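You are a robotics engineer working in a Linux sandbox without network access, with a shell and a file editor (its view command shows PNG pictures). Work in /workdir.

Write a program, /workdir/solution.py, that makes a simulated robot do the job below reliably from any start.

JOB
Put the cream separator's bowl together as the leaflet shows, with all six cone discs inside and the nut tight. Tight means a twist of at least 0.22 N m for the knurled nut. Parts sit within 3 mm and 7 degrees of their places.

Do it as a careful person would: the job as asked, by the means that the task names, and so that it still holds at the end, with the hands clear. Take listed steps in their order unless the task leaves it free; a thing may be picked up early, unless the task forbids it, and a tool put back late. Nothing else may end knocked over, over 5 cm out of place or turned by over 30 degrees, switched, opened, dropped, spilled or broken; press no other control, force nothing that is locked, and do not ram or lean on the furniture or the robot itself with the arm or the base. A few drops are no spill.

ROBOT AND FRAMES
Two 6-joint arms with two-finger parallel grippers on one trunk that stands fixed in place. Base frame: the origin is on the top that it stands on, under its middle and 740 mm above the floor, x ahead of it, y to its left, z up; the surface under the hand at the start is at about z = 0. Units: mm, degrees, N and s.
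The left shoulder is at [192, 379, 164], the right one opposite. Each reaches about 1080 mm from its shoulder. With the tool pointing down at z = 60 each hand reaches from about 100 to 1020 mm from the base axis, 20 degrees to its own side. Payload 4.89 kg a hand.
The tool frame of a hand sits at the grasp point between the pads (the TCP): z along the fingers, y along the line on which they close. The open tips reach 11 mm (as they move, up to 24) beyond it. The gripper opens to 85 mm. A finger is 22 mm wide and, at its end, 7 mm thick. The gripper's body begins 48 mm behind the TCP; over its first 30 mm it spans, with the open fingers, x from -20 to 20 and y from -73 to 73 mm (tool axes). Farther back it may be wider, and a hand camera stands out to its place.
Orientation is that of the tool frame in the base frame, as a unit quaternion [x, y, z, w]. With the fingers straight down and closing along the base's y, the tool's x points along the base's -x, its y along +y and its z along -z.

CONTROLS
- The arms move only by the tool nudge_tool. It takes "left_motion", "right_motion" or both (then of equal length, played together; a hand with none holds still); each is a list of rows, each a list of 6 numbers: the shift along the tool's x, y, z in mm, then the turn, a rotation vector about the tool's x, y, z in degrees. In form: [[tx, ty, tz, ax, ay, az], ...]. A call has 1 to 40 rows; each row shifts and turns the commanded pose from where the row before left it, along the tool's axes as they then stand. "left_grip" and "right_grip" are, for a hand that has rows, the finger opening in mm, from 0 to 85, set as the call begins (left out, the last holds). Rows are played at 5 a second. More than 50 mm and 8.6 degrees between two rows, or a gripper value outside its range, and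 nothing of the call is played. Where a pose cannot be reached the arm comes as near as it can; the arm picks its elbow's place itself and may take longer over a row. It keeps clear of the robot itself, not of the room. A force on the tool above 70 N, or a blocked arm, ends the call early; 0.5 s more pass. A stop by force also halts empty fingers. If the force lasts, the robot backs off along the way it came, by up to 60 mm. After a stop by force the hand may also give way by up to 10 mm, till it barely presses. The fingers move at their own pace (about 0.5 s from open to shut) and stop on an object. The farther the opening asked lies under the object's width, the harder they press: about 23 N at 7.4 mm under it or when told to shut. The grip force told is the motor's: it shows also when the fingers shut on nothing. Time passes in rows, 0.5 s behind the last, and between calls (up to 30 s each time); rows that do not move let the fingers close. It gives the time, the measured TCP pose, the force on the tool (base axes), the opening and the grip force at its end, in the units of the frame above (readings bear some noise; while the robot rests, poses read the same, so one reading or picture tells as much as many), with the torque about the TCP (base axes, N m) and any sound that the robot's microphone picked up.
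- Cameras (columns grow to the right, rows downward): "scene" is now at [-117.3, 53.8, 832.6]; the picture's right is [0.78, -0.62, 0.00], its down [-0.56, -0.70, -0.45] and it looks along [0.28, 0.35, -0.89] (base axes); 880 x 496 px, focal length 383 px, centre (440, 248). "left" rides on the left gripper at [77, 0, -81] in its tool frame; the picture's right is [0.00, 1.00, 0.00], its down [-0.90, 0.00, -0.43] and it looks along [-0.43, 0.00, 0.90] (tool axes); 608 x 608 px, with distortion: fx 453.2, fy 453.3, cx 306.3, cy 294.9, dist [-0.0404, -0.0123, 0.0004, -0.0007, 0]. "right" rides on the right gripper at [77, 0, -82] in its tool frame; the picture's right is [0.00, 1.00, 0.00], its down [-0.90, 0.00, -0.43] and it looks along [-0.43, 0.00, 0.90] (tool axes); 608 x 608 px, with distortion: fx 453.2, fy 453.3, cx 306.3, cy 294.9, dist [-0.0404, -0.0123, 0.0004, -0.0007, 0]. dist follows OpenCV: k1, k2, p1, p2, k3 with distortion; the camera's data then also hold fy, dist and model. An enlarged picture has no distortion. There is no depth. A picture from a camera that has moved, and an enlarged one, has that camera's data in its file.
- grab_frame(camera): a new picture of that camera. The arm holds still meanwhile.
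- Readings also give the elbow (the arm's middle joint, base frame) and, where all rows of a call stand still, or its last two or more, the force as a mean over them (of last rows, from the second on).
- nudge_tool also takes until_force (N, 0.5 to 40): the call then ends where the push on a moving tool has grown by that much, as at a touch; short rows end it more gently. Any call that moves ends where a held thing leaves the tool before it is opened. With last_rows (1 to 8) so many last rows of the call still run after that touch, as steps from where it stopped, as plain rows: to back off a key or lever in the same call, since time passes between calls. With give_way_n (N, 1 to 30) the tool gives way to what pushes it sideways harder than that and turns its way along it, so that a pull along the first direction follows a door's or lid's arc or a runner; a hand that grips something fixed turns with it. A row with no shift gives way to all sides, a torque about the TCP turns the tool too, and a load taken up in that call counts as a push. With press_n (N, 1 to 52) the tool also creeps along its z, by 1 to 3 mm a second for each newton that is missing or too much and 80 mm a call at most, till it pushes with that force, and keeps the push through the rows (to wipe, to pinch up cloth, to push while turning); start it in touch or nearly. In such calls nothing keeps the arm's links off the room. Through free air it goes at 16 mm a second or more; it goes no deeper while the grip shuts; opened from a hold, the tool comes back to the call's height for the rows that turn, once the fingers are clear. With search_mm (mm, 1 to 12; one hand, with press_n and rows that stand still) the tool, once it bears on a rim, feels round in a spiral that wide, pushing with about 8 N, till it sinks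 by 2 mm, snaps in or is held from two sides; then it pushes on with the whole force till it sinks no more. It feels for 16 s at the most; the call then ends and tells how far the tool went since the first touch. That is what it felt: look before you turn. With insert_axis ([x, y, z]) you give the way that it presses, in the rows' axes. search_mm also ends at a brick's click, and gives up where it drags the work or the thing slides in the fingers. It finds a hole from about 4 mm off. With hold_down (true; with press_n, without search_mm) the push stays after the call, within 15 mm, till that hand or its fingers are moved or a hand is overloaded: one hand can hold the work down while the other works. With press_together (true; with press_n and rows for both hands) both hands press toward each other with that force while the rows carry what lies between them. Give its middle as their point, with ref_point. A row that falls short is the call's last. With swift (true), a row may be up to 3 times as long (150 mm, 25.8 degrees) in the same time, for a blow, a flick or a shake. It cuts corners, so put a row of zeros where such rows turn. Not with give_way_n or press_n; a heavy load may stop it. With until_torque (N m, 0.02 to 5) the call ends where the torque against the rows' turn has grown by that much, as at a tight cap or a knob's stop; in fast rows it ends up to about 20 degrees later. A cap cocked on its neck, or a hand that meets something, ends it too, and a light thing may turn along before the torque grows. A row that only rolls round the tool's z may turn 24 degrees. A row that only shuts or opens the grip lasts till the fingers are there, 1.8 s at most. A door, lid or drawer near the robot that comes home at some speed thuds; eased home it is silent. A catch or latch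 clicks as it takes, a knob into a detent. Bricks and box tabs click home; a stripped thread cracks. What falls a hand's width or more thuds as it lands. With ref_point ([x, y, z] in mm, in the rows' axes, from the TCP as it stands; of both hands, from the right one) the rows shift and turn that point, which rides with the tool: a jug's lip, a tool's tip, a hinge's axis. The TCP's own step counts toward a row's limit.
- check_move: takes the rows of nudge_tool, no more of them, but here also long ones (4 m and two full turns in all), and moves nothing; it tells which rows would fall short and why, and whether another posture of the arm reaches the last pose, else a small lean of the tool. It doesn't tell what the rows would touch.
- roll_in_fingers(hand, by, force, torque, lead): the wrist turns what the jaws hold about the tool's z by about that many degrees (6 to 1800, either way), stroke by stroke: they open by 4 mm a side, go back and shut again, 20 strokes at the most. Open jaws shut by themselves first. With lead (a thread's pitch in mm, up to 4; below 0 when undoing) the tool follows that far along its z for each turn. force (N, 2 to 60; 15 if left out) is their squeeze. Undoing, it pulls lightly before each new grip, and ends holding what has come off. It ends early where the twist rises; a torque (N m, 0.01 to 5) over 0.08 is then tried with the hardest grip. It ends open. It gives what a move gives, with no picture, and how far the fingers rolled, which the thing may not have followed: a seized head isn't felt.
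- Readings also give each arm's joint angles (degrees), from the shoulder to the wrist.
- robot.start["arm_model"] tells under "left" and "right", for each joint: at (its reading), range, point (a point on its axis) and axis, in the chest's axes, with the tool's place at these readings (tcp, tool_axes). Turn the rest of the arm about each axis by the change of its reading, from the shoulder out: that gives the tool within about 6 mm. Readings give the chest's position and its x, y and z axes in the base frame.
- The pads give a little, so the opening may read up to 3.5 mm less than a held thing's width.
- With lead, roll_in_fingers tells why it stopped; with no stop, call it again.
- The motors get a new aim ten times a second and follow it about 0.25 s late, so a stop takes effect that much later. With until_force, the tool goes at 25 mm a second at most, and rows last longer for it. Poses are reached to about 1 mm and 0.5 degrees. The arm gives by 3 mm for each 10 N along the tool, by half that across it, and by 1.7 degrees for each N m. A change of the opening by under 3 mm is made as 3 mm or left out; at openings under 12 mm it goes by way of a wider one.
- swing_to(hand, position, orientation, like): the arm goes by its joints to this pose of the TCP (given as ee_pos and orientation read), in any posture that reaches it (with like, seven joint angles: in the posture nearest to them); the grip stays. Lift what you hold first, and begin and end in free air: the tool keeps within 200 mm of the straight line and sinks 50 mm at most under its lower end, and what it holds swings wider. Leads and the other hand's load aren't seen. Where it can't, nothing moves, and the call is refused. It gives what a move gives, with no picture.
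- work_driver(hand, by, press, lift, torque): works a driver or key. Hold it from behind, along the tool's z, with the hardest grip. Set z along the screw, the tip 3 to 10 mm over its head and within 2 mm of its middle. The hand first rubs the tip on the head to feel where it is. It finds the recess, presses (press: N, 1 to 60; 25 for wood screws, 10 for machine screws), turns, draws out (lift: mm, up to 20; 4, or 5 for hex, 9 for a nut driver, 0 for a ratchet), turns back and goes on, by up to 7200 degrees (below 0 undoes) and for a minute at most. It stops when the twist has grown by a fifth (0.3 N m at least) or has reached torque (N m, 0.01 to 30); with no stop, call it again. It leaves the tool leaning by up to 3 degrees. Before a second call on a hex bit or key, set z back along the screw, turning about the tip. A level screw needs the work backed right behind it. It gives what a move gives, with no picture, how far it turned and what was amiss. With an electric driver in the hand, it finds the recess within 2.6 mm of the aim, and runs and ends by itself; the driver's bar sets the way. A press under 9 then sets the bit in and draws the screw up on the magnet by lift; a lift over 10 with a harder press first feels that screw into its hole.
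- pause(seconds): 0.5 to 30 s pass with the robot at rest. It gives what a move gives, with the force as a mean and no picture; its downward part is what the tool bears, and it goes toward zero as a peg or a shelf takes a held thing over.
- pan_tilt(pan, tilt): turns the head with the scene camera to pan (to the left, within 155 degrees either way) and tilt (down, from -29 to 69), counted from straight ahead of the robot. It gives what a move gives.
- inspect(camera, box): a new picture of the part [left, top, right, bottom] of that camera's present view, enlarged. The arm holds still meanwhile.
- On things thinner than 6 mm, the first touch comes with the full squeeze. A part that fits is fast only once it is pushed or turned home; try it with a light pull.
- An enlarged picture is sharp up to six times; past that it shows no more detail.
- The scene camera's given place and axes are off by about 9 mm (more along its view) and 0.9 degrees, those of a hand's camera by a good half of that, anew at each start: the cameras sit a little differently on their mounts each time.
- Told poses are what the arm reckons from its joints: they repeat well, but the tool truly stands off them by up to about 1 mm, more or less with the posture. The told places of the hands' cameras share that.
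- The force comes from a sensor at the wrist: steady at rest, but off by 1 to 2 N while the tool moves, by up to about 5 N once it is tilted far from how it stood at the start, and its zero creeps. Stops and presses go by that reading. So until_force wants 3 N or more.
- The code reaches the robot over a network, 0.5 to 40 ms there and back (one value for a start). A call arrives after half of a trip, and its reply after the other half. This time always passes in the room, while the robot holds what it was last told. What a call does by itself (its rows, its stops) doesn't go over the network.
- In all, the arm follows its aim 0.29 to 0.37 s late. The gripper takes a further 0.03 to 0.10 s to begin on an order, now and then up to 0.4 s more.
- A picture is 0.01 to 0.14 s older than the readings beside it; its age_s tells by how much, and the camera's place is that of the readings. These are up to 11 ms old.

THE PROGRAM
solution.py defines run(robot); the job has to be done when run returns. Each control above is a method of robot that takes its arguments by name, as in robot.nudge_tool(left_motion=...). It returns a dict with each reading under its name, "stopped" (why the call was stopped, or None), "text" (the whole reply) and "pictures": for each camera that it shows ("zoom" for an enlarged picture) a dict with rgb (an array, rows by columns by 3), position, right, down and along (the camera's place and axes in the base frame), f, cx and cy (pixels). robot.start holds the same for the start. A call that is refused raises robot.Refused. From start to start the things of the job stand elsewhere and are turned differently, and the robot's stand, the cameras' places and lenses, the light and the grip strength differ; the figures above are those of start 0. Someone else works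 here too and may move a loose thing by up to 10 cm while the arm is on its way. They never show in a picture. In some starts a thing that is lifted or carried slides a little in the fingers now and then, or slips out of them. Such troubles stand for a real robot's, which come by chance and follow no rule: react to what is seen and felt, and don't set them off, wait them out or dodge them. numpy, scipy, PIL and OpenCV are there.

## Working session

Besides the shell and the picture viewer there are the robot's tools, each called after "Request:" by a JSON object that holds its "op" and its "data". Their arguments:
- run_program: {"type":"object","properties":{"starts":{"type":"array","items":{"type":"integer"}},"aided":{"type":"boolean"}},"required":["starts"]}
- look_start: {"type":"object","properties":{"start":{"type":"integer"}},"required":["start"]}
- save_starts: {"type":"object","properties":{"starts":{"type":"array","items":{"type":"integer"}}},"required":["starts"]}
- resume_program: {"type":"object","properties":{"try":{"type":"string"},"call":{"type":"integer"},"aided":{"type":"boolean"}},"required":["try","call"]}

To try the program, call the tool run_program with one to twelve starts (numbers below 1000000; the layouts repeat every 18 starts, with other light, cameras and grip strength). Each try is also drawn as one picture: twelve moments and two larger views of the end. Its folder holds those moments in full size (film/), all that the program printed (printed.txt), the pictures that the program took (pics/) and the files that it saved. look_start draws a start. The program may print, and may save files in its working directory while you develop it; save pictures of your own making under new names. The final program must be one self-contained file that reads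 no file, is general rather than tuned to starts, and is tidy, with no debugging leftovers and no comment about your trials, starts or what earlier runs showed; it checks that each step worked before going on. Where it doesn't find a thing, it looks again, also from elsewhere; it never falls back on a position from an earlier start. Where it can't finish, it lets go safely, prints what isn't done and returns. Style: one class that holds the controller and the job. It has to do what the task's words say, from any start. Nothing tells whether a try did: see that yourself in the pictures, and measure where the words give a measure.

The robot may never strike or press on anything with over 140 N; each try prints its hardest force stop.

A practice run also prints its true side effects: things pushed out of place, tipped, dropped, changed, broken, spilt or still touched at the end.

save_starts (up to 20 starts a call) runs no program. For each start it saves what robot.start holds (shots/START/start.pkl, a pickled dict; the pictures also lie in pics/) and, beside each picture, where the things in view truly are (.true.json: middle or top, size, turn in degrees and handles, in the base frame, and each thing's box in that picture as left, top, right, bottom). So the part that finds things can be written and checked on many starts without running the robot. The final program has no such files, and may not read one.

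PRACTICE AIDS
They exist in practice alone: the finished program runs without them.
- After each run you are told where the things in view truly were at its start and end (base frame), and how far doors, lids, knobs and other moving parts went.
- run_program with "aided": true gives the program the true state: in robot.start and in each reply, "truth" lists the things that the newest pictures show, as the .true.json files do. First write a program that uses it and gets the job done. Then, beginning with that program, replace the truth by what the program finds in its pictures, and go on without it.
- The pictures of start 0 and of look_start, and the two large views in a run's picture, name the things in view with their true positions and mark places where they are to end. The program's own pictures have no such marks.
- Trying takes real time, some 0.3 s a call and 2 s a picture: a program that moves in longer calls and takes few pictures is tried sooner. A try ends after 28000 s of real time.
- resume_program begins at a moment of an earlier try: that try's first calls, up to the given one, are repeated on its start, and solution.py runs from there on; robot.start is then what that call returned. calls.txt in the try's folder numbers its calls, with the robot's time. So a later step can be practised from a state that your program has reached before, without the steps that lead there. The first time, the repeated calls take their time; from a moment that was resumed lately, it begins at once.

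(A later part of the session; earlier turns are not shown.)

```bash
cd /workdir && cat src/p2b_room.py src/p3_arm.py; cat debug.py
```

```text
def bench_masks(view, cells, centres, radii):
    """Which ground cells show bare bench top and which show something else; those behind the spheres are neither."""
    shown = in_picture(view, cells)
    shown[shown] = ~behind_spheres(view.pose[:3, 3], cells[shown], centres, radii)
    colours = pick(view, view.smooth, cells)
    bench = np.median(colours[shown & (cells[:, 0] > 0) & (np.linalg.norm(cells, axis=1) < 330)], axis=0)
    ratio = np.log((colours + 5) / (bench + 5))
    bare = (abs(ratio.mean(axis=1)) < 0.45) & (np.ptp(ratio, axis=1) < 0.2)
    return shown & bare, shown & ~bare


def find_sides(views, centres, radii):
    """The bench's four sides, from wide pictures: each one's outward normal, its offset and whether it is a wall."""
    step = 8.0
    axis = np.arange(-900, 1400, step)
    cells = grid(axis, axis, [0])
    bare, other = np.any([bench_masks(view, cells, centres, radii) for view in views], axis=0).reshape(2, len(axis), -1)
    top = cv2.morphologyEx(bare.astype(np.uint8), cv2.MORPH_OPEN, np.ones((7, 7), np.uint8))
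    labels = cv2.connectedComponents(top)[1].ravel()
    top = (labels == np.bincount(labels[(labels > 0) & (np.linalg.norm(cells, axis=1) < 400)]).argmax())
    rim = cells[top & (cv2.dilate((other & ~bare).astype(np.uint8), np.ones((3, 3), np.uint8)).ravel() > 0)]

    def straightness(azimuth):
        return sum((np.histogram(rim @ normal, np.arange(-2000, 2000, 12.0))[0] ** 2.0).sum()
                   for normal in heading(azimuth + np.array([0, 90])))

    sides = []
    for normal in heading(max(np.arange(0, 90, 0.5), key=straightness) + np.arange(0, 360, 90)):
        offsets = np.arange(*np.percentile(cells[top] @ normal, [90, 100]), 4.0)
        counts = (abs(rim @ normal - offsets[:, None]) < 10).sum(axis=1)
        offset, robot = offsets[counts.argmax()] + step / 2, max(normal @ place for place in SHOULDER.values())
        sides.append(Record(normal=normal, offset=max(offset, robot + 70),
                            wall=counts.max() >= 30 and offset > robot + 165))
    return sides


def find_leaflet(views, centres, radii):
    """The pose of the standing leaflet, a bright sheet with bare bench along its foot, and how well it fits."""
    across, rise = grid(np.linspace(-0.93, 0.93, 9), [0.06, 0.25, 0.5, 0.75, 0.94]).T
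    beside, low = grid([-1.08, 1.08], [0.03, 0.12, 0.22, 0.32]).T
    across, rise = np.r_[across, beside, np.linspace(-0.95, 0.95, 10)], np.r_[rise, low, np.full(10, -0.05)]
    marks = np.c_[across * LEAFLET.half_width, (rise - 1) * LEAFLET.half_depth, rise * LEAFLET.height]
    paper = (abs(across) < 1) & (rise > 0)
    layers = []
    for view in views:
        rays = np.c_[(grid(*map(np.arange, view.size)) - view.centre) / view.f, np.ones(view.size.prod())]
        hidden = behind_spheres(np.zeros(3), 5000 * rays[::4], apply(inverse(view.pose), centres), radii).repeat(4)
        brightness = np.log(cv2.medianBlur(view.smooth.min(axis=2), 5) + 5)
        bench = np.median(pick(view, brightness, grid(np.arange(80, 400, 20), np.arange(-100, 250, 20), [0])))
        layers.append((2 * (brightness - bench - 0.6)).clip(-1, 1) * ~hidden.reshape(view.size).T)

    def scores(trials):
        facing = heading(trials[:, 2])[:, None]
        points = marks[:, :1] * facing + marks[:, 1:2] * np.cross(UP, facing) + marks[:, 2:] * UP
        points[..., :2] += trials[:, None, :2]
        values = np.mean([pick(view, layer, points) * in_picture(view, points) for view, layer in zip(views, layers)], 0)
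        return (values[:, paper].mean(axis=1) - values[:, ~paper].mean(axis=1)) / 2

    trials = grid(np.arange(0, 900, 16), np.arange(-500, 700, 16), np.arange(-30, 31, 5))
    trials[:, 2] += np.degrees(np.arctan2(trials[:, 1], trials[:, 0]))
    trials = np.vstack([trials - [0, 0, turn] for turn in (90, 150)])
    best = trials[np.concatenate([scores(some) for some in np.array_split(trials, 20)]).argmax()]
    trials = best + grid(np.arange(-20, 21, 4), np.arange(-20, 21, 4), np.arange(-6, 7))
    values = scores(trials)
    x, y, yaw = trials[values > values.max() - 0.01].mean(axis=0)
    return upright((x, y, 0), yaw), values.max()


# ------------------------------------------------------------------------------------------------------ the arms

HANDS = ('right', 'left')
SIDE = {'right': 1.0, 'left': -1.0}
OTHER = {'right': 'left', 'left': 'right'}
SHOULDER = {hand: np.array([60.0, -420.0 * SIDE[hand], 164.0]) for hand in HANDS}
UPPER_ARM, FOREARM, WRIST_OFFSET, WRIST_LINK, HAND_LENGTH = 425.0, 392.0, 134.0, 100.0, 242.0
JOINT_LOW = np.array([-166.0, -90.0, 14.0, -60.0, 30.0, -168.0])
JOINT_HIGH = np.array([166.0, 105.0, 158.0, 265.0, 150.0, 168.0])
JOINT_LEVER = np.array([9.0, 9.0, 7.0, 4.0, 4.0, 1.5])   # about how many mm the hand goes for a degree
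CAMERA_MOUNT = frame((77, 0, -81.4), (0, -25.5, 0)) @ frame(turn=(0, 0, 90))

# What the robot keeps its arms off: standing cylinders (x, y, radius, top), and spheres up the head's mast.
MAST_FOOT = [(0, 0, 60, 45), (0, 0, 42, 125)]
MAST = np.vstack([np.linspace((0, 0, 110, 24), (-160, 0, 800, 22), 28), [(-140, 0, 830, 90)]])
COLUMN = {hand: [(*SHOULDER[hand][:2], radius, top) for radius, top in ((106, 60), (81, 200), (62, 235))]
          for hand in HANDS}

# Where the groups begin in the list of an arm's spheres.
FOREARM_FROM, WRIST_FROM, HAND_FROM, FINGERS_FROM = 16, 24, 38, 42


def pointing_down(position, yaw, tilt=0.0):
    """A tool pose whose camera looks toward the azimuth yaw; tilt leans the camera over the fingertips."""
    return upright(position, yaw) @ frame(turn=(0, 180 + tilt, 0))


def solve_mount(tools, sightings):
    """A camera's pose on its hand, from where it saw one point of the bench top at each of the tool's poses.
    Also gives that point and the mean error."""
    def errors(unknown):
        mount = CAMERA_MOUNT @ frame(unknown[:3], unknown[3:6])
        misses = np.array([apply(inverse(tool @ mount), unknown[6:]) for tool in tools]) - sightings
        return misses - 0.6 * unit(sightings) * (misses * unit(sightings)).sum(axis=1, keepdims=True)

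    prior = np.r_[np.full(3, 0.05), np.full(3, 0.5), 0, 0, 3.0]
    guess = np.r_[np.zeros(6), apply(tools[0] @ CAMERA_MOUNT, sightings[0])]
    unknown = least_squares(lambda unknown: np.r_[errors(unknown).ravel(), prior * unknown], guess).x
    return CAMERA_MOUNT @ frame(unknown[:3], unknown[3:6]), unknown[6:], np.linalg.norm(errors(unknown), axis=1).mean()


def grip_on(part, yaw, tilt):
    """The tool's pose in the frame of a part that it holds."""
    across, back = part.pad
    return upright((0, 0, 0), yaw) @ pointing_down(part.hold, 0, tilt) @ frame((-across, 0, back - tip_reach(part.width)))


def linkage(hand, joints):
    """The joints' places and axes and the tool's poses, for rows of six joint angles."""
    swing, lift, bend, pitch, roll, spin = np.radians(np.atleast_2d(joints)).T[:, :, None]
    out = heading(np.degrees(SIDE[hand] * swing[:, 0]))
    inward = SIDE[hand] * np.cross(UP, out)
    elbow = SHOULDER[hand] + UPPER_ARM * (np.sin(lift) * out + np.cos(lift) * UP)
    wrist = elbow + FOREARM * (np.sin(lift + bend) * out + np.cos(lift + bend) * UP)
    droop = lift + bend - pitch
    link = np.cos(droop) * out - np.sin(droop) * UP
    z = np.cos(roll) * inward - np.sin(roll) * (np.sin(droop) * out + np.cos(droop) * UP)
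    x = -np.cos(spin) * link - SIDE[hand] * np.sin(spin) * np.cross(z, link)
    knuckle = wrist + WRIST_OFFSET * inward + WRIST_LINK * link
    tool = np.tile(np.eye(4), (len(out), 1, 1))
    tool[:, :3] = np.stack([x, np.cross(z, x), z, knuckle + HAND_LENGTH * z], axis=-1)
    return Record(inward=inward, elbow=elbow, wrist=wrist, link=link, knuckle=knuckle, tool=tool,
                  reach=((knuckle - SHOULDER[hand]) * out).sum(axis=1))


def joints_for(hand, tool):
    """The elbow-up joint angles that reach a tool pose, or NaNs."""
    x, y, z, position = tool[:3].T
    knuckle = position - HAND_LENGTH * z - SHOULDER[hand]
    with np.errstate(invalid='ignore'):
        swing = SIDE[hand] * np.arctan2(knuckle[1], knuckle[0]) - np.arcsin(WRIST_OFFSET / np.hypot(*knuckle[:2]))
        out = heading(np.degrees(SIDE[hand] * swing))
        inward = SIDE[hand] * np.cross(UP, out)
        link = unit(SIDE[hand] * np.cross(z, inward))
        wrist = knuckle - WRIST_LINK * link
        ahead, above = wrist @ out, wrist[2]
        bend = np.arccos((ahead ** 2 + above ** 2 - UPPER_ARM ** 2 - FOREARM ** 2) / (2 * UPPER_ARM * FOREARM))
        lift = np.arctan2(ahead, above) - np.arctan2(FOREARM * np.sin(bend), UPPER_ARM + FOREARM * np.cos(bend))
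        pitch = lift + bend - np.arctan2(-link[2], link @ out)
        spin = SIDE[hand] * np.arctan2(y @ link, -x @ link)
        return np.degrees([swing, lift, bend, pitch, np.arccos(z @ inward), spin])


def within_limits(joints):
    return np.all((joints > JOINT_LOW) & (joints < JOINT_HIGH), axis=-1)


def postures_between(start, end, stride=14.0):
    """Joint angles along the straight way between two postures, about a stride of the hand apart."""
    return np.linspace(start, end, 2 + int(np.linalg.norm((end - start) * JOINT_LEVER) / stride))


def stations_of(hand):
    """Postures to travel by and to wait in: with the hand down in front of the robot, or drawn up over its column."""
    places = np.random.default_rng(0).uniform((-50, -420, 170), (700, 700, 400), (700, 3))
    down = [joints_for(hand, pointing_down(place, 0)) for place in places if np.hypot(*place[:2]) < 720]
    drawn_up = [(swing, lift, bend, lift + bend, 90, 0) for swing in range(-160, 161, 16)
                for lift, bend in ((-12, 30), (-30, 90))]
    stations = np.vstack([down, drawn_up]) * [1, 1, 1, 1, 1, 0]
    return stations[within_limits(stations) & (stations[:, 1] > -35)]


def hand_spheres(opening, load=()):
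    """Spheres (x, y, z, radius) in the tool frame: camera and side box, then palm, fingers and the load's."""
    half, tip = opening / 2, tip_reach(opening)
    fingers = [(x, side * y, z, radius) for side in (-1, 1) for x, y, z, radius in (
        (-6, half + 3, tip - 5, 7), (6, half + 3, tip - 5, 7), (0, half + 7, tip - 22, 14),
        (0, half + 10, tip - 44, 19), (0, 30 + half / 2, -66, 23))]
    return np.array([(80, 0, -92, 27), (52, 0, -104, 18), (-39, 0, -80, 23), (-39, 0, -105, 23), (0, 0, -76, 32),
                     *fingers, *load], float)


def arm_spheres(hand, joints, on_hand):
    """Centres (a row of them for each row of joint angles) and radii of spheres that enclose an arm with room."""
    arm = linkage(hand, joints)
    shoulder, inward, z = SHOULDER[hand], arm.inward, arm.tool[:, :3, 2]
    outer_wrist = arm.wrist + WRIST_OFFSET * inward
    links = [(shoulder + 110 * inward, shoulder + 160 * inward, 2, 68),
             (shoulder + 138 * inward, arm.elbow + 138 * inward, 10, 62),
             (arm.elbow + 160 * inward, arm.elbow + 10 * inward, 4, 70),
             (0.9 * arm.elbow + 0.1 * arm.wrist + 7 * inward, arm.wrist + 7 * inward, 8, 54),
             (arm.wrist - 25 * inward, outer_wrist, 5, 52),
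             (outer_wrist - 25 * arm.link, arm.knuckle, 4, 52),
             (arm.knuckle - 25 * z, arm.knuckle + 135 * z, 5, 48)]
    centres = [np.linspace(start, end, count, axis=1) for start, end, count, _ in links]
    centres.append(on_hand[:, :3] @ arm.tool[:, :3, :3].transpose(0, 2, 1) + arm.tool[:, None, :3, 3])
    radii = [np.full(count, radius) for _, _, count, radius in links] + [on_hand[:, 3]]
    return np.concatenate(centres, axis=1), np.concatenate(radii)


def gap_to_spheres(centres, others, radii):
    return (cdist(centres.reshape(-1, 3), others) - radii).min(axis=1).reshape(centres.shape[:-1])


def gap_to_cylinders(centres, cylinders):
    cylinders = np.array(cylinders, float).reshape(-1, 4)
    flat = centres.reshape(-1, 3)
    beside, above = cdist(flat[:, :2], cylinders[:, :2]) - cylinders[:, 2], flat[:, 2:] - cylinders[:, 3]
    gaps = np.hypot(beside.clip(0), above.clip(0)) + np.maximum(beside, above).clip(None, 0)
    return gaps.min(axis=1, initial=1e3).reshape(centres.shape[:-1])


def gap_to_itself(centres, radii):
    """For each sphere of the wrist and hand, the gap to the links that it can fold against."""
    gaps = np.full(centres.shape[:2], 1e3)
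    for first, links in ((WRIST_FROM + 9, slice(0, FOREARM_FROM - 4)), (HAND_FROM, slice(0, WRIST_FROM))):
        between = np.linalg.norm(centres[:, first:, None] - centres[:, None, links], axis=3) - radii[links] - 24
        gaps[:, first:] = between.min(axis=2)
    return gaps


def gap_to_wall(centres, side):
    """The gap to a wall, to the shelf that it may carry and, for wrist and hand, to that shelf's brackets."""
    out, height = side.offset - centres @ side.normal, centres[..., 2]
    brackets = 0.57 * out - 0.82 * (height - 540)
    brackets[:, :WRIST_FROM] = 1e3
    return np.minimum(out - 45, np.maximum(out - 260, np.minimum(705 - height, brackets)))


def rows_between(start, end, twist):
    """Rows for nudge_tool that take the tool along the straight line between two poses."""
    change = inverse(start) @ end
    turn = turn_of(change)
    count = int(np.ceil(max(np.linalg.norm(change[:3, 3]) / 47, np.linalg.norm(turn) / twist, 1e-3)))
    return [[*(frame(turn=-turn * index / count)[:3, :3] @ change[:3, 3] / count).tolist(), *(turn / count).tolist()]
            for index in range(count)]




# ======================================================================= development wrapper (aided runs only)
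import time as _time, traceback as _tb
np.set_printoptions(precision=1,suppress=True,linewidth=200)
_TN={'separator bowl base':'base','bowl hood':'hood','knurled nut':'nut'}
_log=open('log.txt','w')
def log(*a): print(*a,file=_log,flush=True)
class Dbg(BowlAssembler):
    n=0;truth=[];npic=0
    def call(s,control,**a):
        t0=_time.time();r=super().call(control,**a);s.n+=1;dt=_time.time()-t0
        if control in('inspect','grab_frame'): s.truth=r.get('truth') or [];s.npic+=1;log(f"  #{s.n} pic{s.npic} ({dt:.0f}) {a['camera']} {a.get('box') if a['camera']=='scene' else ''}")
        elif control=='nudge_tool':
            h='left' if 'left_motion' in a else 'right'
            log(f"  #{s.n} t{r['time_s']} ({dt:.0f}) {h[0]} rows{len(a[h+'_motion'])}",{k:v for k,v in a.items() if 'motion' not in k and 'grip' not in k} or '',r[h+'_ee_pos'],s.joints(h).round(),'F',r[h+'_force'],'Tz',r[h+'_wrist_torque'][2],'w',r[h+'_gripper_width'],(r['stopped'] or '')[:130],[l[:150] for l in r['text'].split('\n') if not l.startswith(('left','right','chest','head','time_s','stopped','truth'))] or '')
        else: log(f"  #{s.n}",control,a,r['stopped'])
        return r
    def cmp(s,tag,part,pose):
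        ts=[t for t in s.truth if _TN.get(t['name'],t['name'])==part.name]
        c=apply(pose,part.height/2*UP)
        if not ts: log(tag,part.name,pose[:3,3],'no truth');return
        t=min(ts,key=lambda t:np.linalg.norm(c-t['centre']))
        log(tag,part.name,pose[:3,3],f"lean {lean_of(pose):.1f} yaw {yaw_of(pose):.1f} | err",c-t['centre'],'tilt',t['tilt'],f"dyaw {wrap(yaw_of(pose)-t['yaw'],60):.1f}" if part.hexagons and part.name!='base' else '')
    def take_note(s,v):
        super().take_note(v);log('NOTE',' '.join(f'{t.part.name.split()[0][:4]}({t.pose[0,3]:.0f},{t.pose[1,3]:.0f},{t.pose[2,3]:.0f}){t.score:.2f}' for t in s.things),'missing',[p.name for p in s.missing()])
    def locate(s,v,t): super().locate(v,t);s.cmp('LOCATE',t.part,t.pose)
    def measure_load(s,v):
        old=s.load.pose;super().measure_load(v);d=inverse(old)@s.load.pose;s.cmp(f'LOAD moved {d[:3,3]} {turn_of(d)}',s.load.part,v.tool@s.load.pose)
    def measure_bowl(s,v):
        super().measure_bowl(v);s.cmp('BOWL',s.bowl.part,s.bowl.pose)
        for t in s.truth:
            if t['name']=='disc carrier' and 2<=s.done<8: log('   carrier dyaw',round(wrap(yaw_of(s.bowl.pose)-t['yaw'],60),1))
    def calibrate(s,h):
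        log('CALIBRATE',h);super().calibrate(h);d=inverse(CAMERA_MOUNT)@s.mounts[h];log('MOUNT',d[:3,3],turn_of(d).round(2).tolist())
    def take(s,h,t): log('TAKE',h,t.part.name,t.pose[:3,3]);super().take(h,t)
    def plan(s,h,g,shun_other):
        t0=_time.time();p=super().plan(h,g,shun_other)
        if p is None or len(p)>2 or shun_other: log('PLAN',h,shun_other,None if p is None else p.round().astype(int).tolist(),'%.1fs'%(_time.time()-t0))
        return p
    def check_seat(s,h,part,foot):
        try: super().check_seat(h,part,foot)
        finally: log('SEAT',[(t['name'],t['centre'],t['foot_top_z'][0],t['tilt']) for t in s.truth if _TN.get(t['name'],t['name'])==part.name and np.hypot(*(np.array(t['centre'][:2])-s.bowl.pose[:2,3]))<30])
    def do_step(s,*a):
        log(f'STEP {s.done+1} {a[0].name} call {s.n}')
        try: super().do_step(*a)
        except RuntimeError as e: log('TROUBLE',e);print(f'[call {s.n}]',end=' ');raise
_fit=fit
def fit(view,part,*a,**k):
    p,sup=_fit(view,part,*a,**k);log(f'      fit {part.name} {p[:3,3]} lean {lean_of(p):.1f} sup {sup:.2f} like {likeness(view,part,p,a[2] if len(a)>2 else ()):.2f}');return p,sup
_sm=solve_mount
def solve_mount(*a):
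    r=_sm(*a);log('   solve err %.2f'%r[2],r[1]);return r
def run(robot):
    t0=_time.time();d=Dbg(robot)
    try: d.run()
    except Exception: _tb.print_exc(file=_log);print(_tb.format_exc()[-600:])
    print(f"calls {d.n} pics {d.npic} sim {d.reading['time_s']} real {_time.time()-t0:.0f} cpu {_time.process_time():.0f}");_log.close()
```

```bash
cd /workdir && sed -n 268,470p src/p4_job.py
```

```text
        return make_view(picture, tool @ self.mounts.get(hand, CAMERA_MOUNT), tool, self.opening(hand))

    def turn_head(self, pan, tilt):
        if not np.allclose(self.reading['head pan, tilt'], (pan, tilt), atol=1):
            self.call('pan_tilt', pan=pan, tilt=tilt)

    def survey(self):
        """Finds the bench's sides and the leaflet."""
        for pan, tilt in HEAD_POSES:
            self.turn_head(pan, tilt)
            self.head_views.append(make_view(self.call('grab_frame', camera='scene')['pictures']['scene']))
        centres, radii = self.spheres(*HANDS)
        robot = np.vstack([centres, MAST[:-1, :3]]), np.r_[radii, MAST[:-1, 3]]
        self.sides = find_sides(self.head_views, *robot)
        self.leaflet = find_leaflet(self.head_views, *robot)[0]

    def all_of(self, part):
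        return [thing for thing in self.things if thing.part is part]

    def forget(self, thing):
        self.things = [other for other in self.things if other is not thing]

    @property
    def bowl(self):
        return next(iter(self.all_of(self.bowl_shape)), None)

    def expected(self, part):
        """How many of a part should stand on the bench."""
        parts = [self.bowl_shape] + [part for part, _ in STEPS[self.done:]]
        away = [self.load.part] if self.load else [NUT] if self.nut_foot else []
        return sum(other is part for other in parts) - sum(other is part for other in away)

    def missing(self):
        return [part for part in (self.bowl_shape, *PARTS[1:]) if len(self.all_of(part)) < self.expected(part)]

    def hidden(self, eye, points, hands):
        """Which points the leaflet, the robot's body or these arms hide from an eye."""
        rays = points[:, None] + (eye - points)[:, None] * np.linspace(0, 0.6, 30)[:, None]
        hidden = (gap_to_leaflet(rays, self.leaflet) < 0).any(axis=1)
        if hands:
            centres, radii = self.spheres(*hands)
            columns = [(x, y, top - 50, radius) for hand in HANDS for x, y, radius, top in COLUMN[hand]]
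            body = np.vstack([MAST[:-4], columns, np.c_[centres, radii]])
            hidden |= behind_spheres(eye, points, body[:, :3], body[:, 3])
        return hidden

    def take_note(self, view):
        """Adds the parts that a picture shows to those known, keeping the best matches of each kind."""
        shapes = [part for part in (self.bowl_shape, *PARTS[1:]) if self.expected(part)]
        seen = [thing for thing in detect(view, shapes) if thing.score > SURE
                and not self.hidden(view.pose[:3, 3], thing.pose[None, :3, 3], ())[0]]
        candidates, self.things = sorted(self.things + seen, key=lambda thing: -thing.score), []
        for thing in candidates:
            free = all(apart(thing.pose, other.pose) > 0.75 * (thing.part.radius + other.part.radius)
                       for other in self.things)
            if free and len(self.all_of(thing.part)) < self.expected(thing.part):
                self.things.append(thing)
        for thing in self.things:
            x, y, height = thing.pose[:3, 3]
            if height > 8 and all(np.hypot(x - other[0], y - other[1]) > 30 for other in self.fixtures):
                self.fixtures += [(x, y, 62, 13)] + [(x, y, 14, 47)] * (thing.part is DISC)

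    def search(self):
        """Looks with the head, and then with the hands, until every part is accounted for."""
        cells = grid(np.arange(-150, 760, 25), np.arange(-520, 720, 25), [25])
        cells = cells[self.on_bench(cells, -150) & (gap_to_leaflet(cells, self.leaflet) > 0)]
        cells = cells[gap_to_cylinders(cells, MAST_FOOT + COLUMN['left'] + COLUMN['right']) > 0]
        unseen = {'head': np.ones(len(cells)), 'hand': np.ones(len(cells))}
        looks = {'head': 0, 'hand': 0}
        while self.missing():
            if looks['hand'] > 8:
                raise RuntimeError(f'the {self.missing()[0].name} is nowhere to be seen')
            places = [thing.pose[:3, 3] for thing in self.things] or [(250, 0, 0)]
            middle = np.mean(places, axis=0) if self.lost_at is None else self.lost_at[:3, 3] * [1, 1, 0]
            likely = np.exp(-np.linalg.norm(cells - middle, axis=1) / (220 if self.lost_at is None else 60))
            likely *= gap_to_cylinders(cells - 25 * UP, [c for t in self.things for c in cylinders_round(t.part, t.pose)]) > 8
            gain, head, box, shown = self.best_tile(cells, likely * unseen['head'])
            if gain > 0.12 * likely @ unseen['hand'] and looks['head'] < 9 + 3 * looks['hand']:
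                self.turn_head(*head)
                view, eye = make_view(self.call('inspect', camera='scene', box=box)['pictures']['zoom']), 'head'
            else:
                (view, shown), eye = self.look_from_elsewhere(cells, likely * unseen['hand']), 'hand'
            looks[eye] += 1
            unseen['head'][shown] *= 0.01
            unseen['hand'][shown] *= 0.03
            self.take_note(view)
        self.lost_at = None

    def best_tile(self, cells, weights):
        """The part of the head's view that shows the most weight: gain, head pose, box and the cells shown."""
        tiles = []
        for head, view in zip(HEAD_POSES, self.head_views):
            clear = ~self.hidden(view.pose[:3, 3], cells, HANDS)
            corners = grid(*(np.linspace(0, room, 1 + int(room / 20)).round() for room in view.size - TILE))
            within = project(view, cells) - corners[:, None]
            shown = np.all((within > 26) & (within < TILE - 26), axis=2) & clear
            best = (shown @ weights).argmax()
            box = np.r_[corners[best], corners[best] + TILE].astype(int).tolist()
            tiles.append((shown[best] @ weights, head, box, shown[best]))
        return max(tiles, key=lambda tile: tile[0])

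    def look_from_elsewhere(self, cells, weights):
        """Takes a hand's camera to where it sees the most weight, and gives its view and the cells shown.
        While the tall spindle's place is unknown, the arm whose shoulder may sweep over it stays still."""
        hands = sorted(HANDS, key=lambda hand: weights @ (np.linalg.norm(cells - SHOULDER[hand], axis=1) < 300))
        options = []
        for hand in hands if self.bowl else hands[:1]:
            stations = self.clear_stations(hand)
            stations[:, 5] = np.random.default_rng(0).uniform(-160, 160, len(stations))
            stations = stations[self.gaps(hand, stations, self.on_hand(hand)).min(axis=1) > 0]
            if not self.bowl:
                centres, radii = arm_spheres(hand, stations, self.on_hand(hand))
                stations = stations[(gap_to_spheres(centres, *self.spheres(OTHER[hand])) - radii).min(axis=1) > 40]
            for joints, tool in zip(stations, linkage(hand, stations).tool):
                camera = tool @ CAMERA_MOUNT
                x, y, depth = apply(inverse(camera), cells).T
                shown = (abs(x) < 0.5 * depth) & (y > -0.5 * depth) & (y < 0.25 * depth) & (depth < 520)
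                shown[shown] = ~self.hidden(camera[:3, 3], cells[shown], [OTHER[hand]])
                way = np.linalg.norm((joints - self.joints(hand)) * JOINT_LEVER)
                options.append((shown @ weights / (1500 + way), hand, tool, shown))
        _, hand, tool, shown = max(options, key=lambda option: option[0])
        self.travel(hand, tool)
        return self.look(hand), shown

    def locate(self, view, thing):
        """Corrects a thing's pose from a hand's view of it, and forgets it if it isn't there."""
        part, others = thing.part, [other for other in self.things if other is not thing]
        guesses = [found.pose for found in detect(view, [part])[:12] if apart(found.pose, thing.pose) < 130
                   and all(apart(found.pose, other.pose) > 40 for other in others)]
        for guess in guesses[:3]:
            pose = fit(view, part, guess, (3, 3, 6, 10, 10), pivot=part.height / 2 * UP)[0]
            rest = min(part.rests, key=lambda height: abs(height - pose[2, 3]))
            if lean_of(pose) < 4 and abs(pose[2, 3] - rest) < 3:
                pose = fit(view, part, upright((*pose[:2, 3], rest), yaw_of(pose)), (1, 1, 0, 0, 0))[0]
            if likeness(view, part, pose) > SURE:
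                thing.pose, thing.score = pose, 2.0
                return
        self.forget(thing)
        self.lost_at = thing.pose
        raise RuntimeError(f'the {part.name} is no longer where it was seen')

    def calibrate(self, hand):
        """Finds how a hand's camera really sits, from six views of one part."""
        stances = ((-90, 170, 57), (-90, 260, 0), (0, 260, 57), (0, 170, 0), (90, 170, 57), (90, 260, 0))
        targets = [(thing, yaw) for thing in self.things if thing.pose[2, 3] == 0 for yaw in range(0, 360, 30)]
        options = [[pointing_down(thing.pose[:3, 3] + ahead * heading(yaw + turn) + height * UP, yaw + turn)
                    for turn, height, ahead in stances] for thing, yaw in targets]
        ratings = self.rate(hand, options, self.on_hand(hand))
        if not np.isfinite(ratings.max()):
            raise RuntimeError(f'the {hand} hand has no room to calibrate its camera')
        thing, tools = targets[ratings.argmax()][0], options[ratings.argmax()]
        views, poses = [], []
        for index, tool in enumerate(tools):
            self.travel(hand, tool, tools[index + 1:])
            views.append(self.look(hand))
            self.locate(views[-1], thing)
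            poses.append(thing.pose)
        mount = CAMERA_MOUNT
        for _ in range(2):
            sightings = []
            for index, view in enumerate(views):
                place = apply(view.tool @ mount @ inverse(view.pose), poses[index][:3, 3])
                view.pose = view.tool @ mount
                poses[index] = fit(view, thing.part, upright(place, yaw_of(poses[index])), (2, 2, 7, 0, 0))[0]
                sightings.append(apply(inverse(view.pose), poses[index][:3, 3]))
            mount, place, error = solve_mount([view.tool for view in views], np.array(sightings))
        thing.pose = upright((*place[:2], 0), yaw_of(thing.pose))
        if error > 0.7:
            raise RuntimeError(f'the views of the {thing.part.name} do not agree')
        self.mounts[hand] = mount

    # ----- taking and setting down

    def best_grip(self, hand, thing):
        """A hand's best grip on a thing, as its rating and the tool's poses from above it down to it."""
        part, level = thing.part, upright(thing.pose[:3, 3], yaw_of(thing.pose))
        grips = [(yaw, tilt) for tilt in part.tilts for yaw in range(0, 360, 10)]
        options = []
        for yaw, tilt in grips:
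            grasp = thing.pose @ grip_on(part, yaw, tilt)
            rise = max(90.0, 150 - grasp[2, 3])
            options.append([raised(grasp, rise), raised(grasp, rise / 2), grasp])
        ratings = self.rate(hand, options, hand_spheres(part.width + 14), level)
        ratings -= [0.5 * abs(tilt) + (part is CARRIER) * abs(wrap(yaw - 30, 60)) for yaw, tilt in grips]
        return ratings.max(), options[ratings.argmax()]

    def way_to_take(self, hand, thing):
        rating, way = self.best_grip(hand, thing)
        if not np.isfinite(rating):
            raise RuntimeError(f'the {hand} hand cannot get at the {thing.part.name}')
        return way

    def way_onto(self, part, grip, site, foot):
        """The tool's poses that put a part, held by a grip, onto the spindle: to look, above it and lowered."""
        above = raised(site, CARRY) @ grip
        lowered = raised(above, max(foot - CARRY, (BOSS_LIMIT if part is RING else PALM_LIMIT) - above[2, 3]))
        return [frame(STAND_OFF * unit(-above[:3, 0] * [1, 1, 0])) @ above, above, lowered]

    def serves(self, hand, site, share):
        """Whether a hand could put a disc on a bowl at this site from that share of all sides."""
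        options = [self.way_onto(DISC, grip_on(DISC, yaw, 0), site, 0) for yaw in range(0, 360, 20)]
        return np.isfinite(self.rate(hand, options, hand_spheres(76), site)).mean() >= share
```

```bash
cd /workdir && ls runs/022_start19 && cut -c1-260 runs/022_start19/log.txt | head -150
```

```text
calls.txt
film
film.png
log.txt
pics
printed.txt
solution.py
  #1 pan_tilt {'pan': -20, 'tilt': 52} None
  #2 pic1 (1) scene None
  #3 pan_tilt {'pan': 60, 'tilt': 52} None
  #4 pic2 (1) scene None
  #5 pan_tilt {'pan': 20, 'tilt': 63} None
  #6 pic3 (1) scene None
STEP 1 sealing ring call 6
  #7 pic4 (2) scene [368, 204, 634, 354]
NOTE hood(239,-18,0)0.91 seal(250,146,14)0.89 nut(102,81,0)0.87 base(327,229,0)0.78 disc(259,324,0)0.73 missing ['cone disc', 'top disc']
  #8 pic5 (3) scene [327, 102, 593, 252]
NOTE hood(239,-18,0)0.91 seal(250,146,14)0.89 nut(102,81,0)0.87 cone(422,484,27)0.82 base(327,229,0)0.78 cone(492,414,27)0.77 cone(420,344,27)0.76 cone(563,485,27)0.76 disc(259,324,0)0.73 cone(352,413,27)0.67 cone(494,555,27)0.64 missing ['top disc']
  #9 pic6 (2) scene [184, 244, 450, 394]
NOTE top(135,276,0)0.92 hood(239,-18,0)0.91 seal(250,146,14)0.89 nut(102,81,0)0.87 cone(422,484,27)0.82 base(327,229,0)0.78 cone(492,414,27)0.77 cone(420,344,27)0.76 cone(563,485,27)0.76 disc(259,324,0)0.73 cone(352,413,27)0.67 cone(494,555,27)0.64 missing []
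TAKE right base [326.9 229.3   0. ]
CALIBRATE right
PLAN right False [[33, 12, 85, 98, 90, 33], [39, 0, 95, 96, 90, 26], [46, 3, 114, 117, 90, 16]] 0.2s
  #10 t18.6 (4) r rows11  [288.5, 10.6, 169.8] [ 46.   2. 114. 117.  90.  16.] F [0.0, -0.4, 0.1] Tz 0.0 w 26.0  
  #11 pic7 (1) right 
      fit hood [240.4 -41.3  -2.2] lean 0.7 sup 0.90 like 0.90
      fit hood [239.8 -41.7   0. ] lean 0.0 sup 0.50 like 0.90
LOCATE hood [239.8 -41.7   0. ] lean 0.0 yaw -0.0 | err [ 0.8 -1.7  0. ] tilt 0 
  #12 t20.8 (2) r rows5  [239.1, -17.2, 259.8] [ 48.  -9. 111. 102.  90.  18.] F [0.2, -0.4, 0.4] Tz 0.01 w 26.0  
  #13 pic8 (1) right 
      fit hood [240.9 -40.5  -1.2] lean 0.8 sup 0.89 like 0.90
      fit hood [240.2 -41.    0. ] lean 0.0 sup 0.71 like 0.90
LOCATE hood [240.2 -41.    0. ] lean 0.0 yaw -0.0 | err [ 1.2 -1.   0. ] tilt 0 
  #14 t24.7 (3) r rows13  [210.6, 32.2, 259.7] [ 55.  -3. 106. 103.  90. -65.] F [-0.4, -0.4, 0.1] Tz -0.01 w 26.0  
  #15 pic9 (1) right 
      fit hood [240.2 -38.3  -2.1] lean 0.7 sup 0.73 like 0.87
      fit hood [240.7 -38.5   0. ] lean 0.0 sup 0.57 like 0.89
LOCATE hood [240.7 -38.5   0. ] lean 0.0 yaw 0.0 | err [ 1.7  1.5 -0. ] tilt 0 
  #16 t27.2 (2) r rows5  [239.3, -17.7, 170.3] [ 48.  -4. 121. 116.  90. -72.] F [-0.1, -0.4, 0.0] Tz 0.01 w 26.0  
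  #17 pic10 (1) right 
      fit hood [240.8 -39.3  -2. ] lean 0.7 sup 0.79 like 0.89
      fit hood [241.5 -40.1   0. ] lean 0.0 sup 0.47 like 0.90
LOCATE hood [241.5 -40.1   0. ] lean 0.0 yaw 0.0 | err [ 2.5 -0.1  0. ] tilt 0 
  #18 t30.9 (2) r rows13  [189.5, -46.1, 169.6] [  51.  -11.  127.  116.   90. -159.] F [0.2, 0.0, 0.2] Tz 0.01 w 26.0  
  #19 pic11 (1) right 
      fit hood [238.8 -38.5  -1.9] lean 0.7 sup 0.79 like 0.90
      fit hood [239.3 -37.7   0. ] lean 0.0 sup 0.49 like 0.90
LOCATE hood [239.3 -37.7   0. ] lean 0.0 yaw -0.0 | err [0.3 2.3 0. ] tilt 0 
  #20 t33.2 (2) r rows5  [239.1, -17.5, 260.0] [  48.   -9.  111.  102.   90. -162.] F [-0.2, -0.3, -0.1] Tz -0.02 w 26.0  
  #21 pic12 (1) right 
      fit hood [238.1 -39.4  -1.8] lean 0.7 sup 0.90 like 0.93
      fit hood [238.7 -38.7   0. ] lean 0.0 sup 0.70 like 0.93
LOCATE hood [238.7 -38.7   0. ] lean 0.0 yaw 0.0 | err [-0.3  1.3  0. ] tilt 0 
      fit hood [240.  -41.8  -2.5] lean 0.0 sup 0.68 like 0.91
      fit hood [240.6 -40.9  -2.2] lean 0.0 sup 0.78 like 0.90
      fit hood [240.6 -38.8  -3.8] lean 0.0 sup 0.68 like 0.88
      fit hood [241.1 -39.5  -3.6] lean 0.0 sup 0.67 like 0.89
      fit hood [239.2 -38.1  -2.8] lean 0.0 sup 0.57 like 0.90
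      fit hood [238.2 -39.2  -3.1] lean 0.0 sup 0.80 like 0.93
   solve err 0.26 [239.5 -40.   -0. ]
      fit hood [239.9 -39.6   1.2] lean 0.0 sup 0.89 like 0.90
      fit hood [239.7 -39.6   1.3] lean 0.0 sup 0.88 like 0.90
      fit hood [239.1 -39.5   1. ] lean 0.0 sup 0.74 like 0.87
      fit hood [239.2 -39.7   0.8] lean 0.0 sup 0.78 like 0.89
      fit hood [239.1 -40.2   1. ] lean 0.0 sup 0.77 like 0.90
      fit hood [239.  -40.3   0.6] lean 0.0 sup 0.89 like 0.93
   solve err 0.13 [239.5 -39.9  -0. ]
MOUNT [ 2.2  3.4 -1.1] [0.59, -0.18, 0.11]
  #22 t38.8 (4) r rows16  [330.4, 231.8, 198.8] [  55.   38.   58.   82.   86. -165.] F [-0.8, -0.2, 0.1] Tz 0.06 w 26.0  
  #23 pic13 (1) right 
      fit base [323.7 202.8   0.3] lean 0.2 sup 0.89 like 0.88
      fit base [323.6 202.8   0. ] lean 0.0 sup 0.88 like 0.88
LOCATE base [323.6 202.8   0. ] lean 0.0 yaw -0.0 | err [ 0.6 -0.2 -0.5] tilt 0 
  #24 t41.2 (2) r rows5  [326.9, 205.2, 154.8] [  54.   36.   69.   90.   86. -166.] F [-0.8, 0.0, -0.2] Tz 0.04 w 26.0  
  #25 t43.8 (2) r rows1 {'until_force': 5} [327.0, 205.3, 109.2] [  54.   37.   72.   95.   86. -166.] F [-0.8, 0.2, 0.0] Tz 0.06 w 26.0  
  #26 t45.1 (2) r rows2  [326.9, 205.6, 109.4] [  54.   38.   72.   95.   86. -166.] F [-1.0, -0.1, 0.8] Tz 0.06 w 11.2  
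  #27 t47.3 (3) r rows7  [326.8, 205.3, 199.4] [  54.   34.   64.   84.   86. -166.] F [-1.1, -0.1, -5.9] Tz 0.03 w 11.2  
PLAN right False [[54, 34, 64, 84, 86, -166], [62, 4, 102, 106, 90, -162], [59, -4, 112, 93, 85, -162]] 0.1s
  #28 t51.6 (5) r rows16  [123.5, -17.4, 209.5] [  59.   -4.  112.   94.   85. -162.] F [-0.7, -0.3, -6.2] Tz 0.03 w 11.2  
  #29 t56.6 (6) r rows3 {'until_force': 5} [122.6, -18.6, 111.0] [  59.    2.  122.  110.   85. -162.] F [-1.1, 0.2, -6.0] Tz 0.05 w 11.2 stopped in row 3 (right hand): the force on the tool changed by as much as was asked; the commanded pose now lies on the r
  #30 t58.1 (2) r rows2  [123.3, -17.4, 111.4] [  59.    2.  122.  110.   85. -161.] F [-0.7, 0.1, 0.2] Tz 0.03 w 23.9  
  #31 t59.5 (1) r rows3  [123.9, -18.2, 190.3] [  59.   -4.  114.   97.   85. -162.] F [-0.6, 0.2, 0.0] Tz 0.02 w 23.9  
TAKE right sealing ring [249.7 146.   14. ]
  #32 t62.3 (2) r rows10  [264.4, 110.4, 149.6] [  63.   12.  123.  164.  108. -152.] F [0.6, -0.7, 0.1] Tz 0.07 w 20.8  
  #33 pic14 (1) right 
TROUBLE the sealing ring is no longer where it was seen
  #34 t63.7 (1) r rows2  [264.5, 110.2, 189.7] [  63.    8.  120.  158.  108. -152.] F [1.0, -0.8, 0.2] Tz 0.09 w 20.8  
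STEP 1 sealing ring call 34
  #35 pan_tilt {'pan': 60, 'tilt': 52} None
  #36 pic15 (1) scene [368, 305, 634, 455]
NOTE hood(239,-40,0)2.00 base(120,-21,0)2.00 top(118,267,0)0.94 seal(231,138,14)0.91 nut(102,81,0)0.87 cone(422,484,27)0.82 cone(492,414,27)0.77 cone(420,344,27)0.76 cone(563,485,27)0.76 disc(259,324,0)0.73 cone(352,413,27)0.67 cone(494,555,27)0.64 missing []
TAKE right sealing ring [230.7 138.3  14. ]
  #37 t70.4 (4) r rows3  [251.2, 105.6, 150.1] [  61.   10.  127.  169.  102. -162.] F [1.0, -1.1, 0.6] Tz 0.11 w 20.8  
  #38 pic16 (1) right 
      fit sealing ring [247.3 120.6  13.5] lean 4.2 sup 0.75 like 0.94
LOCATE sealing ring [247.3 120.6  13.5] lean 4.2 yaw -0.1 | err [ 0.3  0.8 -1. ] tilt 0 
  #39 t72.5 (2) r rows5  [266.8, 89.7, 95.5] [  60.   16.  129.  176.  104. -165.] F [0.9, -0.8, 0.8] Tz 0.09 w 20.8  
  #40 t75.4 (2) r rows2 {'until_force': 5} [266.8, 89.1, 40.5] [  60.   25.  131.  185.  104. -165.] F [1.1, -0.9, 0.6] Tz 0.11 w 20.8  
  #41 t76.8 (2) r rows2  [266.7, 89.0, 40.7] [  60.   25.  131.  185.  104. -165.] F [1.1, -0.9, 1.3] Tz 0.12 w 6.8  
  #42 t78.9 (3) r rows7  [266.7, 89.2, 149.8] [  60.    9.  127.  166.  104. -165.] F [1.1, -0.7, 0.0] Tz 0.08 w 6.8  
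PLAN right False [[60, 9, 127, 166, 104, -165], [60, 2, 114, 116, 90, 4], [43, 6, 114, 95, 66, 42]] 0.1s
  #43 t87.8 (14) r rows40  [185.7, 12.2, 150.8] [ 43.   6. 113.  95.  66.  42.] F [-1.7, 0.4, 0.1] Tz 0.02 w 6.8  
  #44 t88.7 (2) r rows1  [185.6, 12.2, 150.7] [ 43.   6. 113.  95.  66.  42.] F [-2.0, 0.3, 0.0] Tz -0.01 w 6.8  
  #45 pic17 (1) right 
      fit sealing ring [181.6 -25.8 125.7] lean 3.3 sup 0.96 like 0.94
LOAD moved [-3.7 -3.6 -0.6] [ 2.9  1.2 -0.2] sealing ring [181.6 -25.8 125.7] lean 3.3 yaw 135.2 | err [-0.4 -0.6 -0.8] tilt 4 
      fit base [143.1 -10.1   0. ] lean 0.0 sup 0.15 like 0.14
      fit base [141.1 -12.6   0. ] lean 0.0 sup 0.66 like 0.49
TROUBLE the bowl is no longer where it was seen
  #46 t90.1 (2) r rows2  [185.2, 12.1, 190.3] [ 43.   4. 110.  89.  66.  42.] F [-1.5, 0.2, -0.1] Tz 0.0 w 6.8  
STEP 1 sealing ring call 46
  #47 pan_tilt {'pan': 20, 'tilt': 63} None
  #48 pic18 (1) scene [368, 265, 634, 415]
NOTE hood(239,-40,0)2.00 top(118,267,0)0.94 nut(102,81,0)0.87 base(112,-96,0)0.82 cone(422,484,27)0.82 cone(492,414,27)0.77 cone(420,344,27)0.76 cone(563,485,27)0.76 disc(259,324,0)0.73 cone(352,413,27)0.67 cone(494,555,27)0.64 missing []
  #49 t95.5 (6) r rows5  [147.5, -36.9, 153.4] [ 47.   4. 114.  87.  75.  18.] F [-1.9, 0.5, 0.0] Tz 0.09 w 6.5  
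  #50 pic19 (1) right 
      fit sealing ring [162.7 -70.3 126.1] lean 0.8 sup 0.97 like 0.92
LOAD moved [-0.1 -0.1 -0.1] [-0.6 -0.3 -0. ] sealing ring [162.7 -70.3 126.1] lean 0.8 yaw 164.9 | err [-0.3 -0.3 -0.4] tilt 0 
      fit base [ 113.5 -119.1    0. ] lean 0.0 sup 0.83 like 0.82
      fit base [ 113.6 -119.2    0. ] lean 0.0 sup 0.74 like 0.78
BOWL base [ 113.6 -119.2    0. ] lean 0.0 yaw 0.0 | err [-0.4 -0.2 -0.5] tilt 0 
  #51 t96.9 (2) r rows2  [148.9, -59.6, 152.9] [ 46.   1. 117.  87.  77.  16.] F [-1.8, 0.7, -0.3] Tz 0.12 w 6.5  
  #52 pic20 (1) right 
      fit sealing ring [164.4 -93.2 126. ] lean 0.3 sup 0.97 like 0.93
LOAD moved [-0. -0. -0.] [-0.1 -0.1  0. ] sealing ring [164.4 -93.2 126. ] lean 0.3 yaw 165.2 | err [ 0.4 -0.2 -0.5] tilt 1 
      fit base [ 113.5 -118.9    0. ] lean 0.0 sup 0.78 like 0.82
      fit base [ 113.8 -118.4    0. ] lean 0.0 sup 0.79 like 0.63
BOWL base [ 113.8 -118.4    0. ] lean 0.0 yaw 0.0 | err [-0.2  0.6 -0.5] tilt 0 
  #53 t98.5 (2) r rows3  [98.2, -84.8, 152.3] [ 49.  -5. 123.  87.  76.  19.] F [-1.6, 0.5, -0.2] Tz 0.08 w 6.5  
  #54 t102.5 (6) r rows3 {'until_force': 5} [98.7, -84.2, 78.1] [ 49.   2. 129. 101.  76.  19.] F [-1.4, 0.5, -0.3] Tz 0.08 w 6.5 stopped in row 3 (right hand): the force on the tool changed by as much as was asked; the commanded pose now lies on the row's lin
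TROUBLE the sealing ring stuck 26 mm above its place
  #55 t104.1 (3) r rows4  [98.3, -85.3, 190.8] [ 48.  -8. 119.  81.  76.  19.] F [-1.5, 0.7, -0.5] Tz 0.09 w 6.5  
STEP 1 sealing ring call 55
  #56 t105.6 (2) r rows4  [149.5, -59.1, 153.1] [ 46.   1. 116.  87.  77.  17.] F [-1.7, 0.1, -0.2] Tz 0.08 w 6.5  
  #57 pic21 (1) right 
      fit sealing ring [165.1 -92.8 126.3] lean 0.3 sup 0.97 like 0.93
LOAD moved [-0.1 -0.1 -0.2] [-0.3 -0.2 -0. ] sealing ring [165.1 -92.8 126.3] lean 0.3 yaw 164.9 | err [ 0.1 -0.8 -0.2] tilt 0 
      fit base [ 113.4 -119.7    0. ] lean 0.0 sup 0.81 like 0.81
      fit base [ 113.3 -119.8    0. ] lean 0.0 sup 0.61 like 0.61
BOWL base [ 113.3 -119.8    0. ] lean 0.0 yaw 0.0 | err [ 0.3  0.2 -0.5] tilt 0 
  #58 t107.3 (2) r rows3  [97.5, -86.3, 153.3] [ 48.  -6. 123.  87.  76.  19.] F [-1.4, 0.4, -0.2] Tz 0.07 w 6.5  
  #59 t111.3 (6) r rows3 {'until_force': 5} [98.0, -85.4, 79.4] [ 48.   1. 129. 101.  76.  19.] F [-1.5, -0.1, -0.3] Tz 0.03 w 6.5 stopped in row 3 (right hand): the force on the tool changed by as much as was asked; the commanded pose now lies on the row's li
TROUBLE the sealing ring stuck 27 mm above its place
  #60 t112.8 (3) r rows4  [97.3, -86.1, 190.6] [ 48.  -8. 119.  81.  76.  19.] F [-1.2, 0.3, -0.6] Tz 0.02 w 6.5  
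STEP 1 sealing ring call 60
  #61 t114.4 (2) r rows4  [148.6, -61.2, 152.6] [ 46.   1. 117.  87.  78.  17.] F [-1.8, 0.0, 0.2] Tz 0.05 w 6.5  
  #62 pic22 (1) right 
      fit sealing ring [164.4 -95.  125.8] lean 0.3 sup 0.97 like 0.93
LOAD moved [-0.  -0.1 -0.2] [-0.1  0.1 -0. ] sealing ring [164.4 -95.  125.8] lean 0.3 yaw 164.9 | err [ 0.4 -1.  -0.7] tilt 1 
      fit base [ 113.4 -120.7    0. ] lean 0.0 sup 0.81 like 0.79
      fit base [ 113.5 -120.3    0. ] lean 0.0 sup 0.76 like 0.58
BOWL base [ 113.5 -120.3    0. ] lean 0.0 yaw 0.0 | err [ 0.5  0.7 -0.5] tilt 0 
  #63 t116.0 (2) r rows3  [97.9, -86.3, 153.1] [ 49.  -5. 123.  87.  76.  19.] F [-1.3, 0.4, -0.3] Tz 0.06 w 6.5  
  #64 t120.0 (6) r rows3 {'until_force': 5} [98.2, -86.3, 78.4] [ 48.   2. 129. 100.  76.  19.] F [-1.4, 0.4, -0.3] Tz 0.09 w 6.5 stopped in row 3 (right hand): the force on the tool changed by as much as was asked; the commanded pose now lies on the row's lin
TROUBLE the sealing ring stuck 26 mm above its place
  #65 t121.5 (3) r rows4  [97.4, -86.9, 190.8] [ 48.  -8. 119.  80.  76.  19.] F [-1.6, 0.0, -0.9] Tz 0.04 w 6.5  
STEP 1 sealing ring call 65
```

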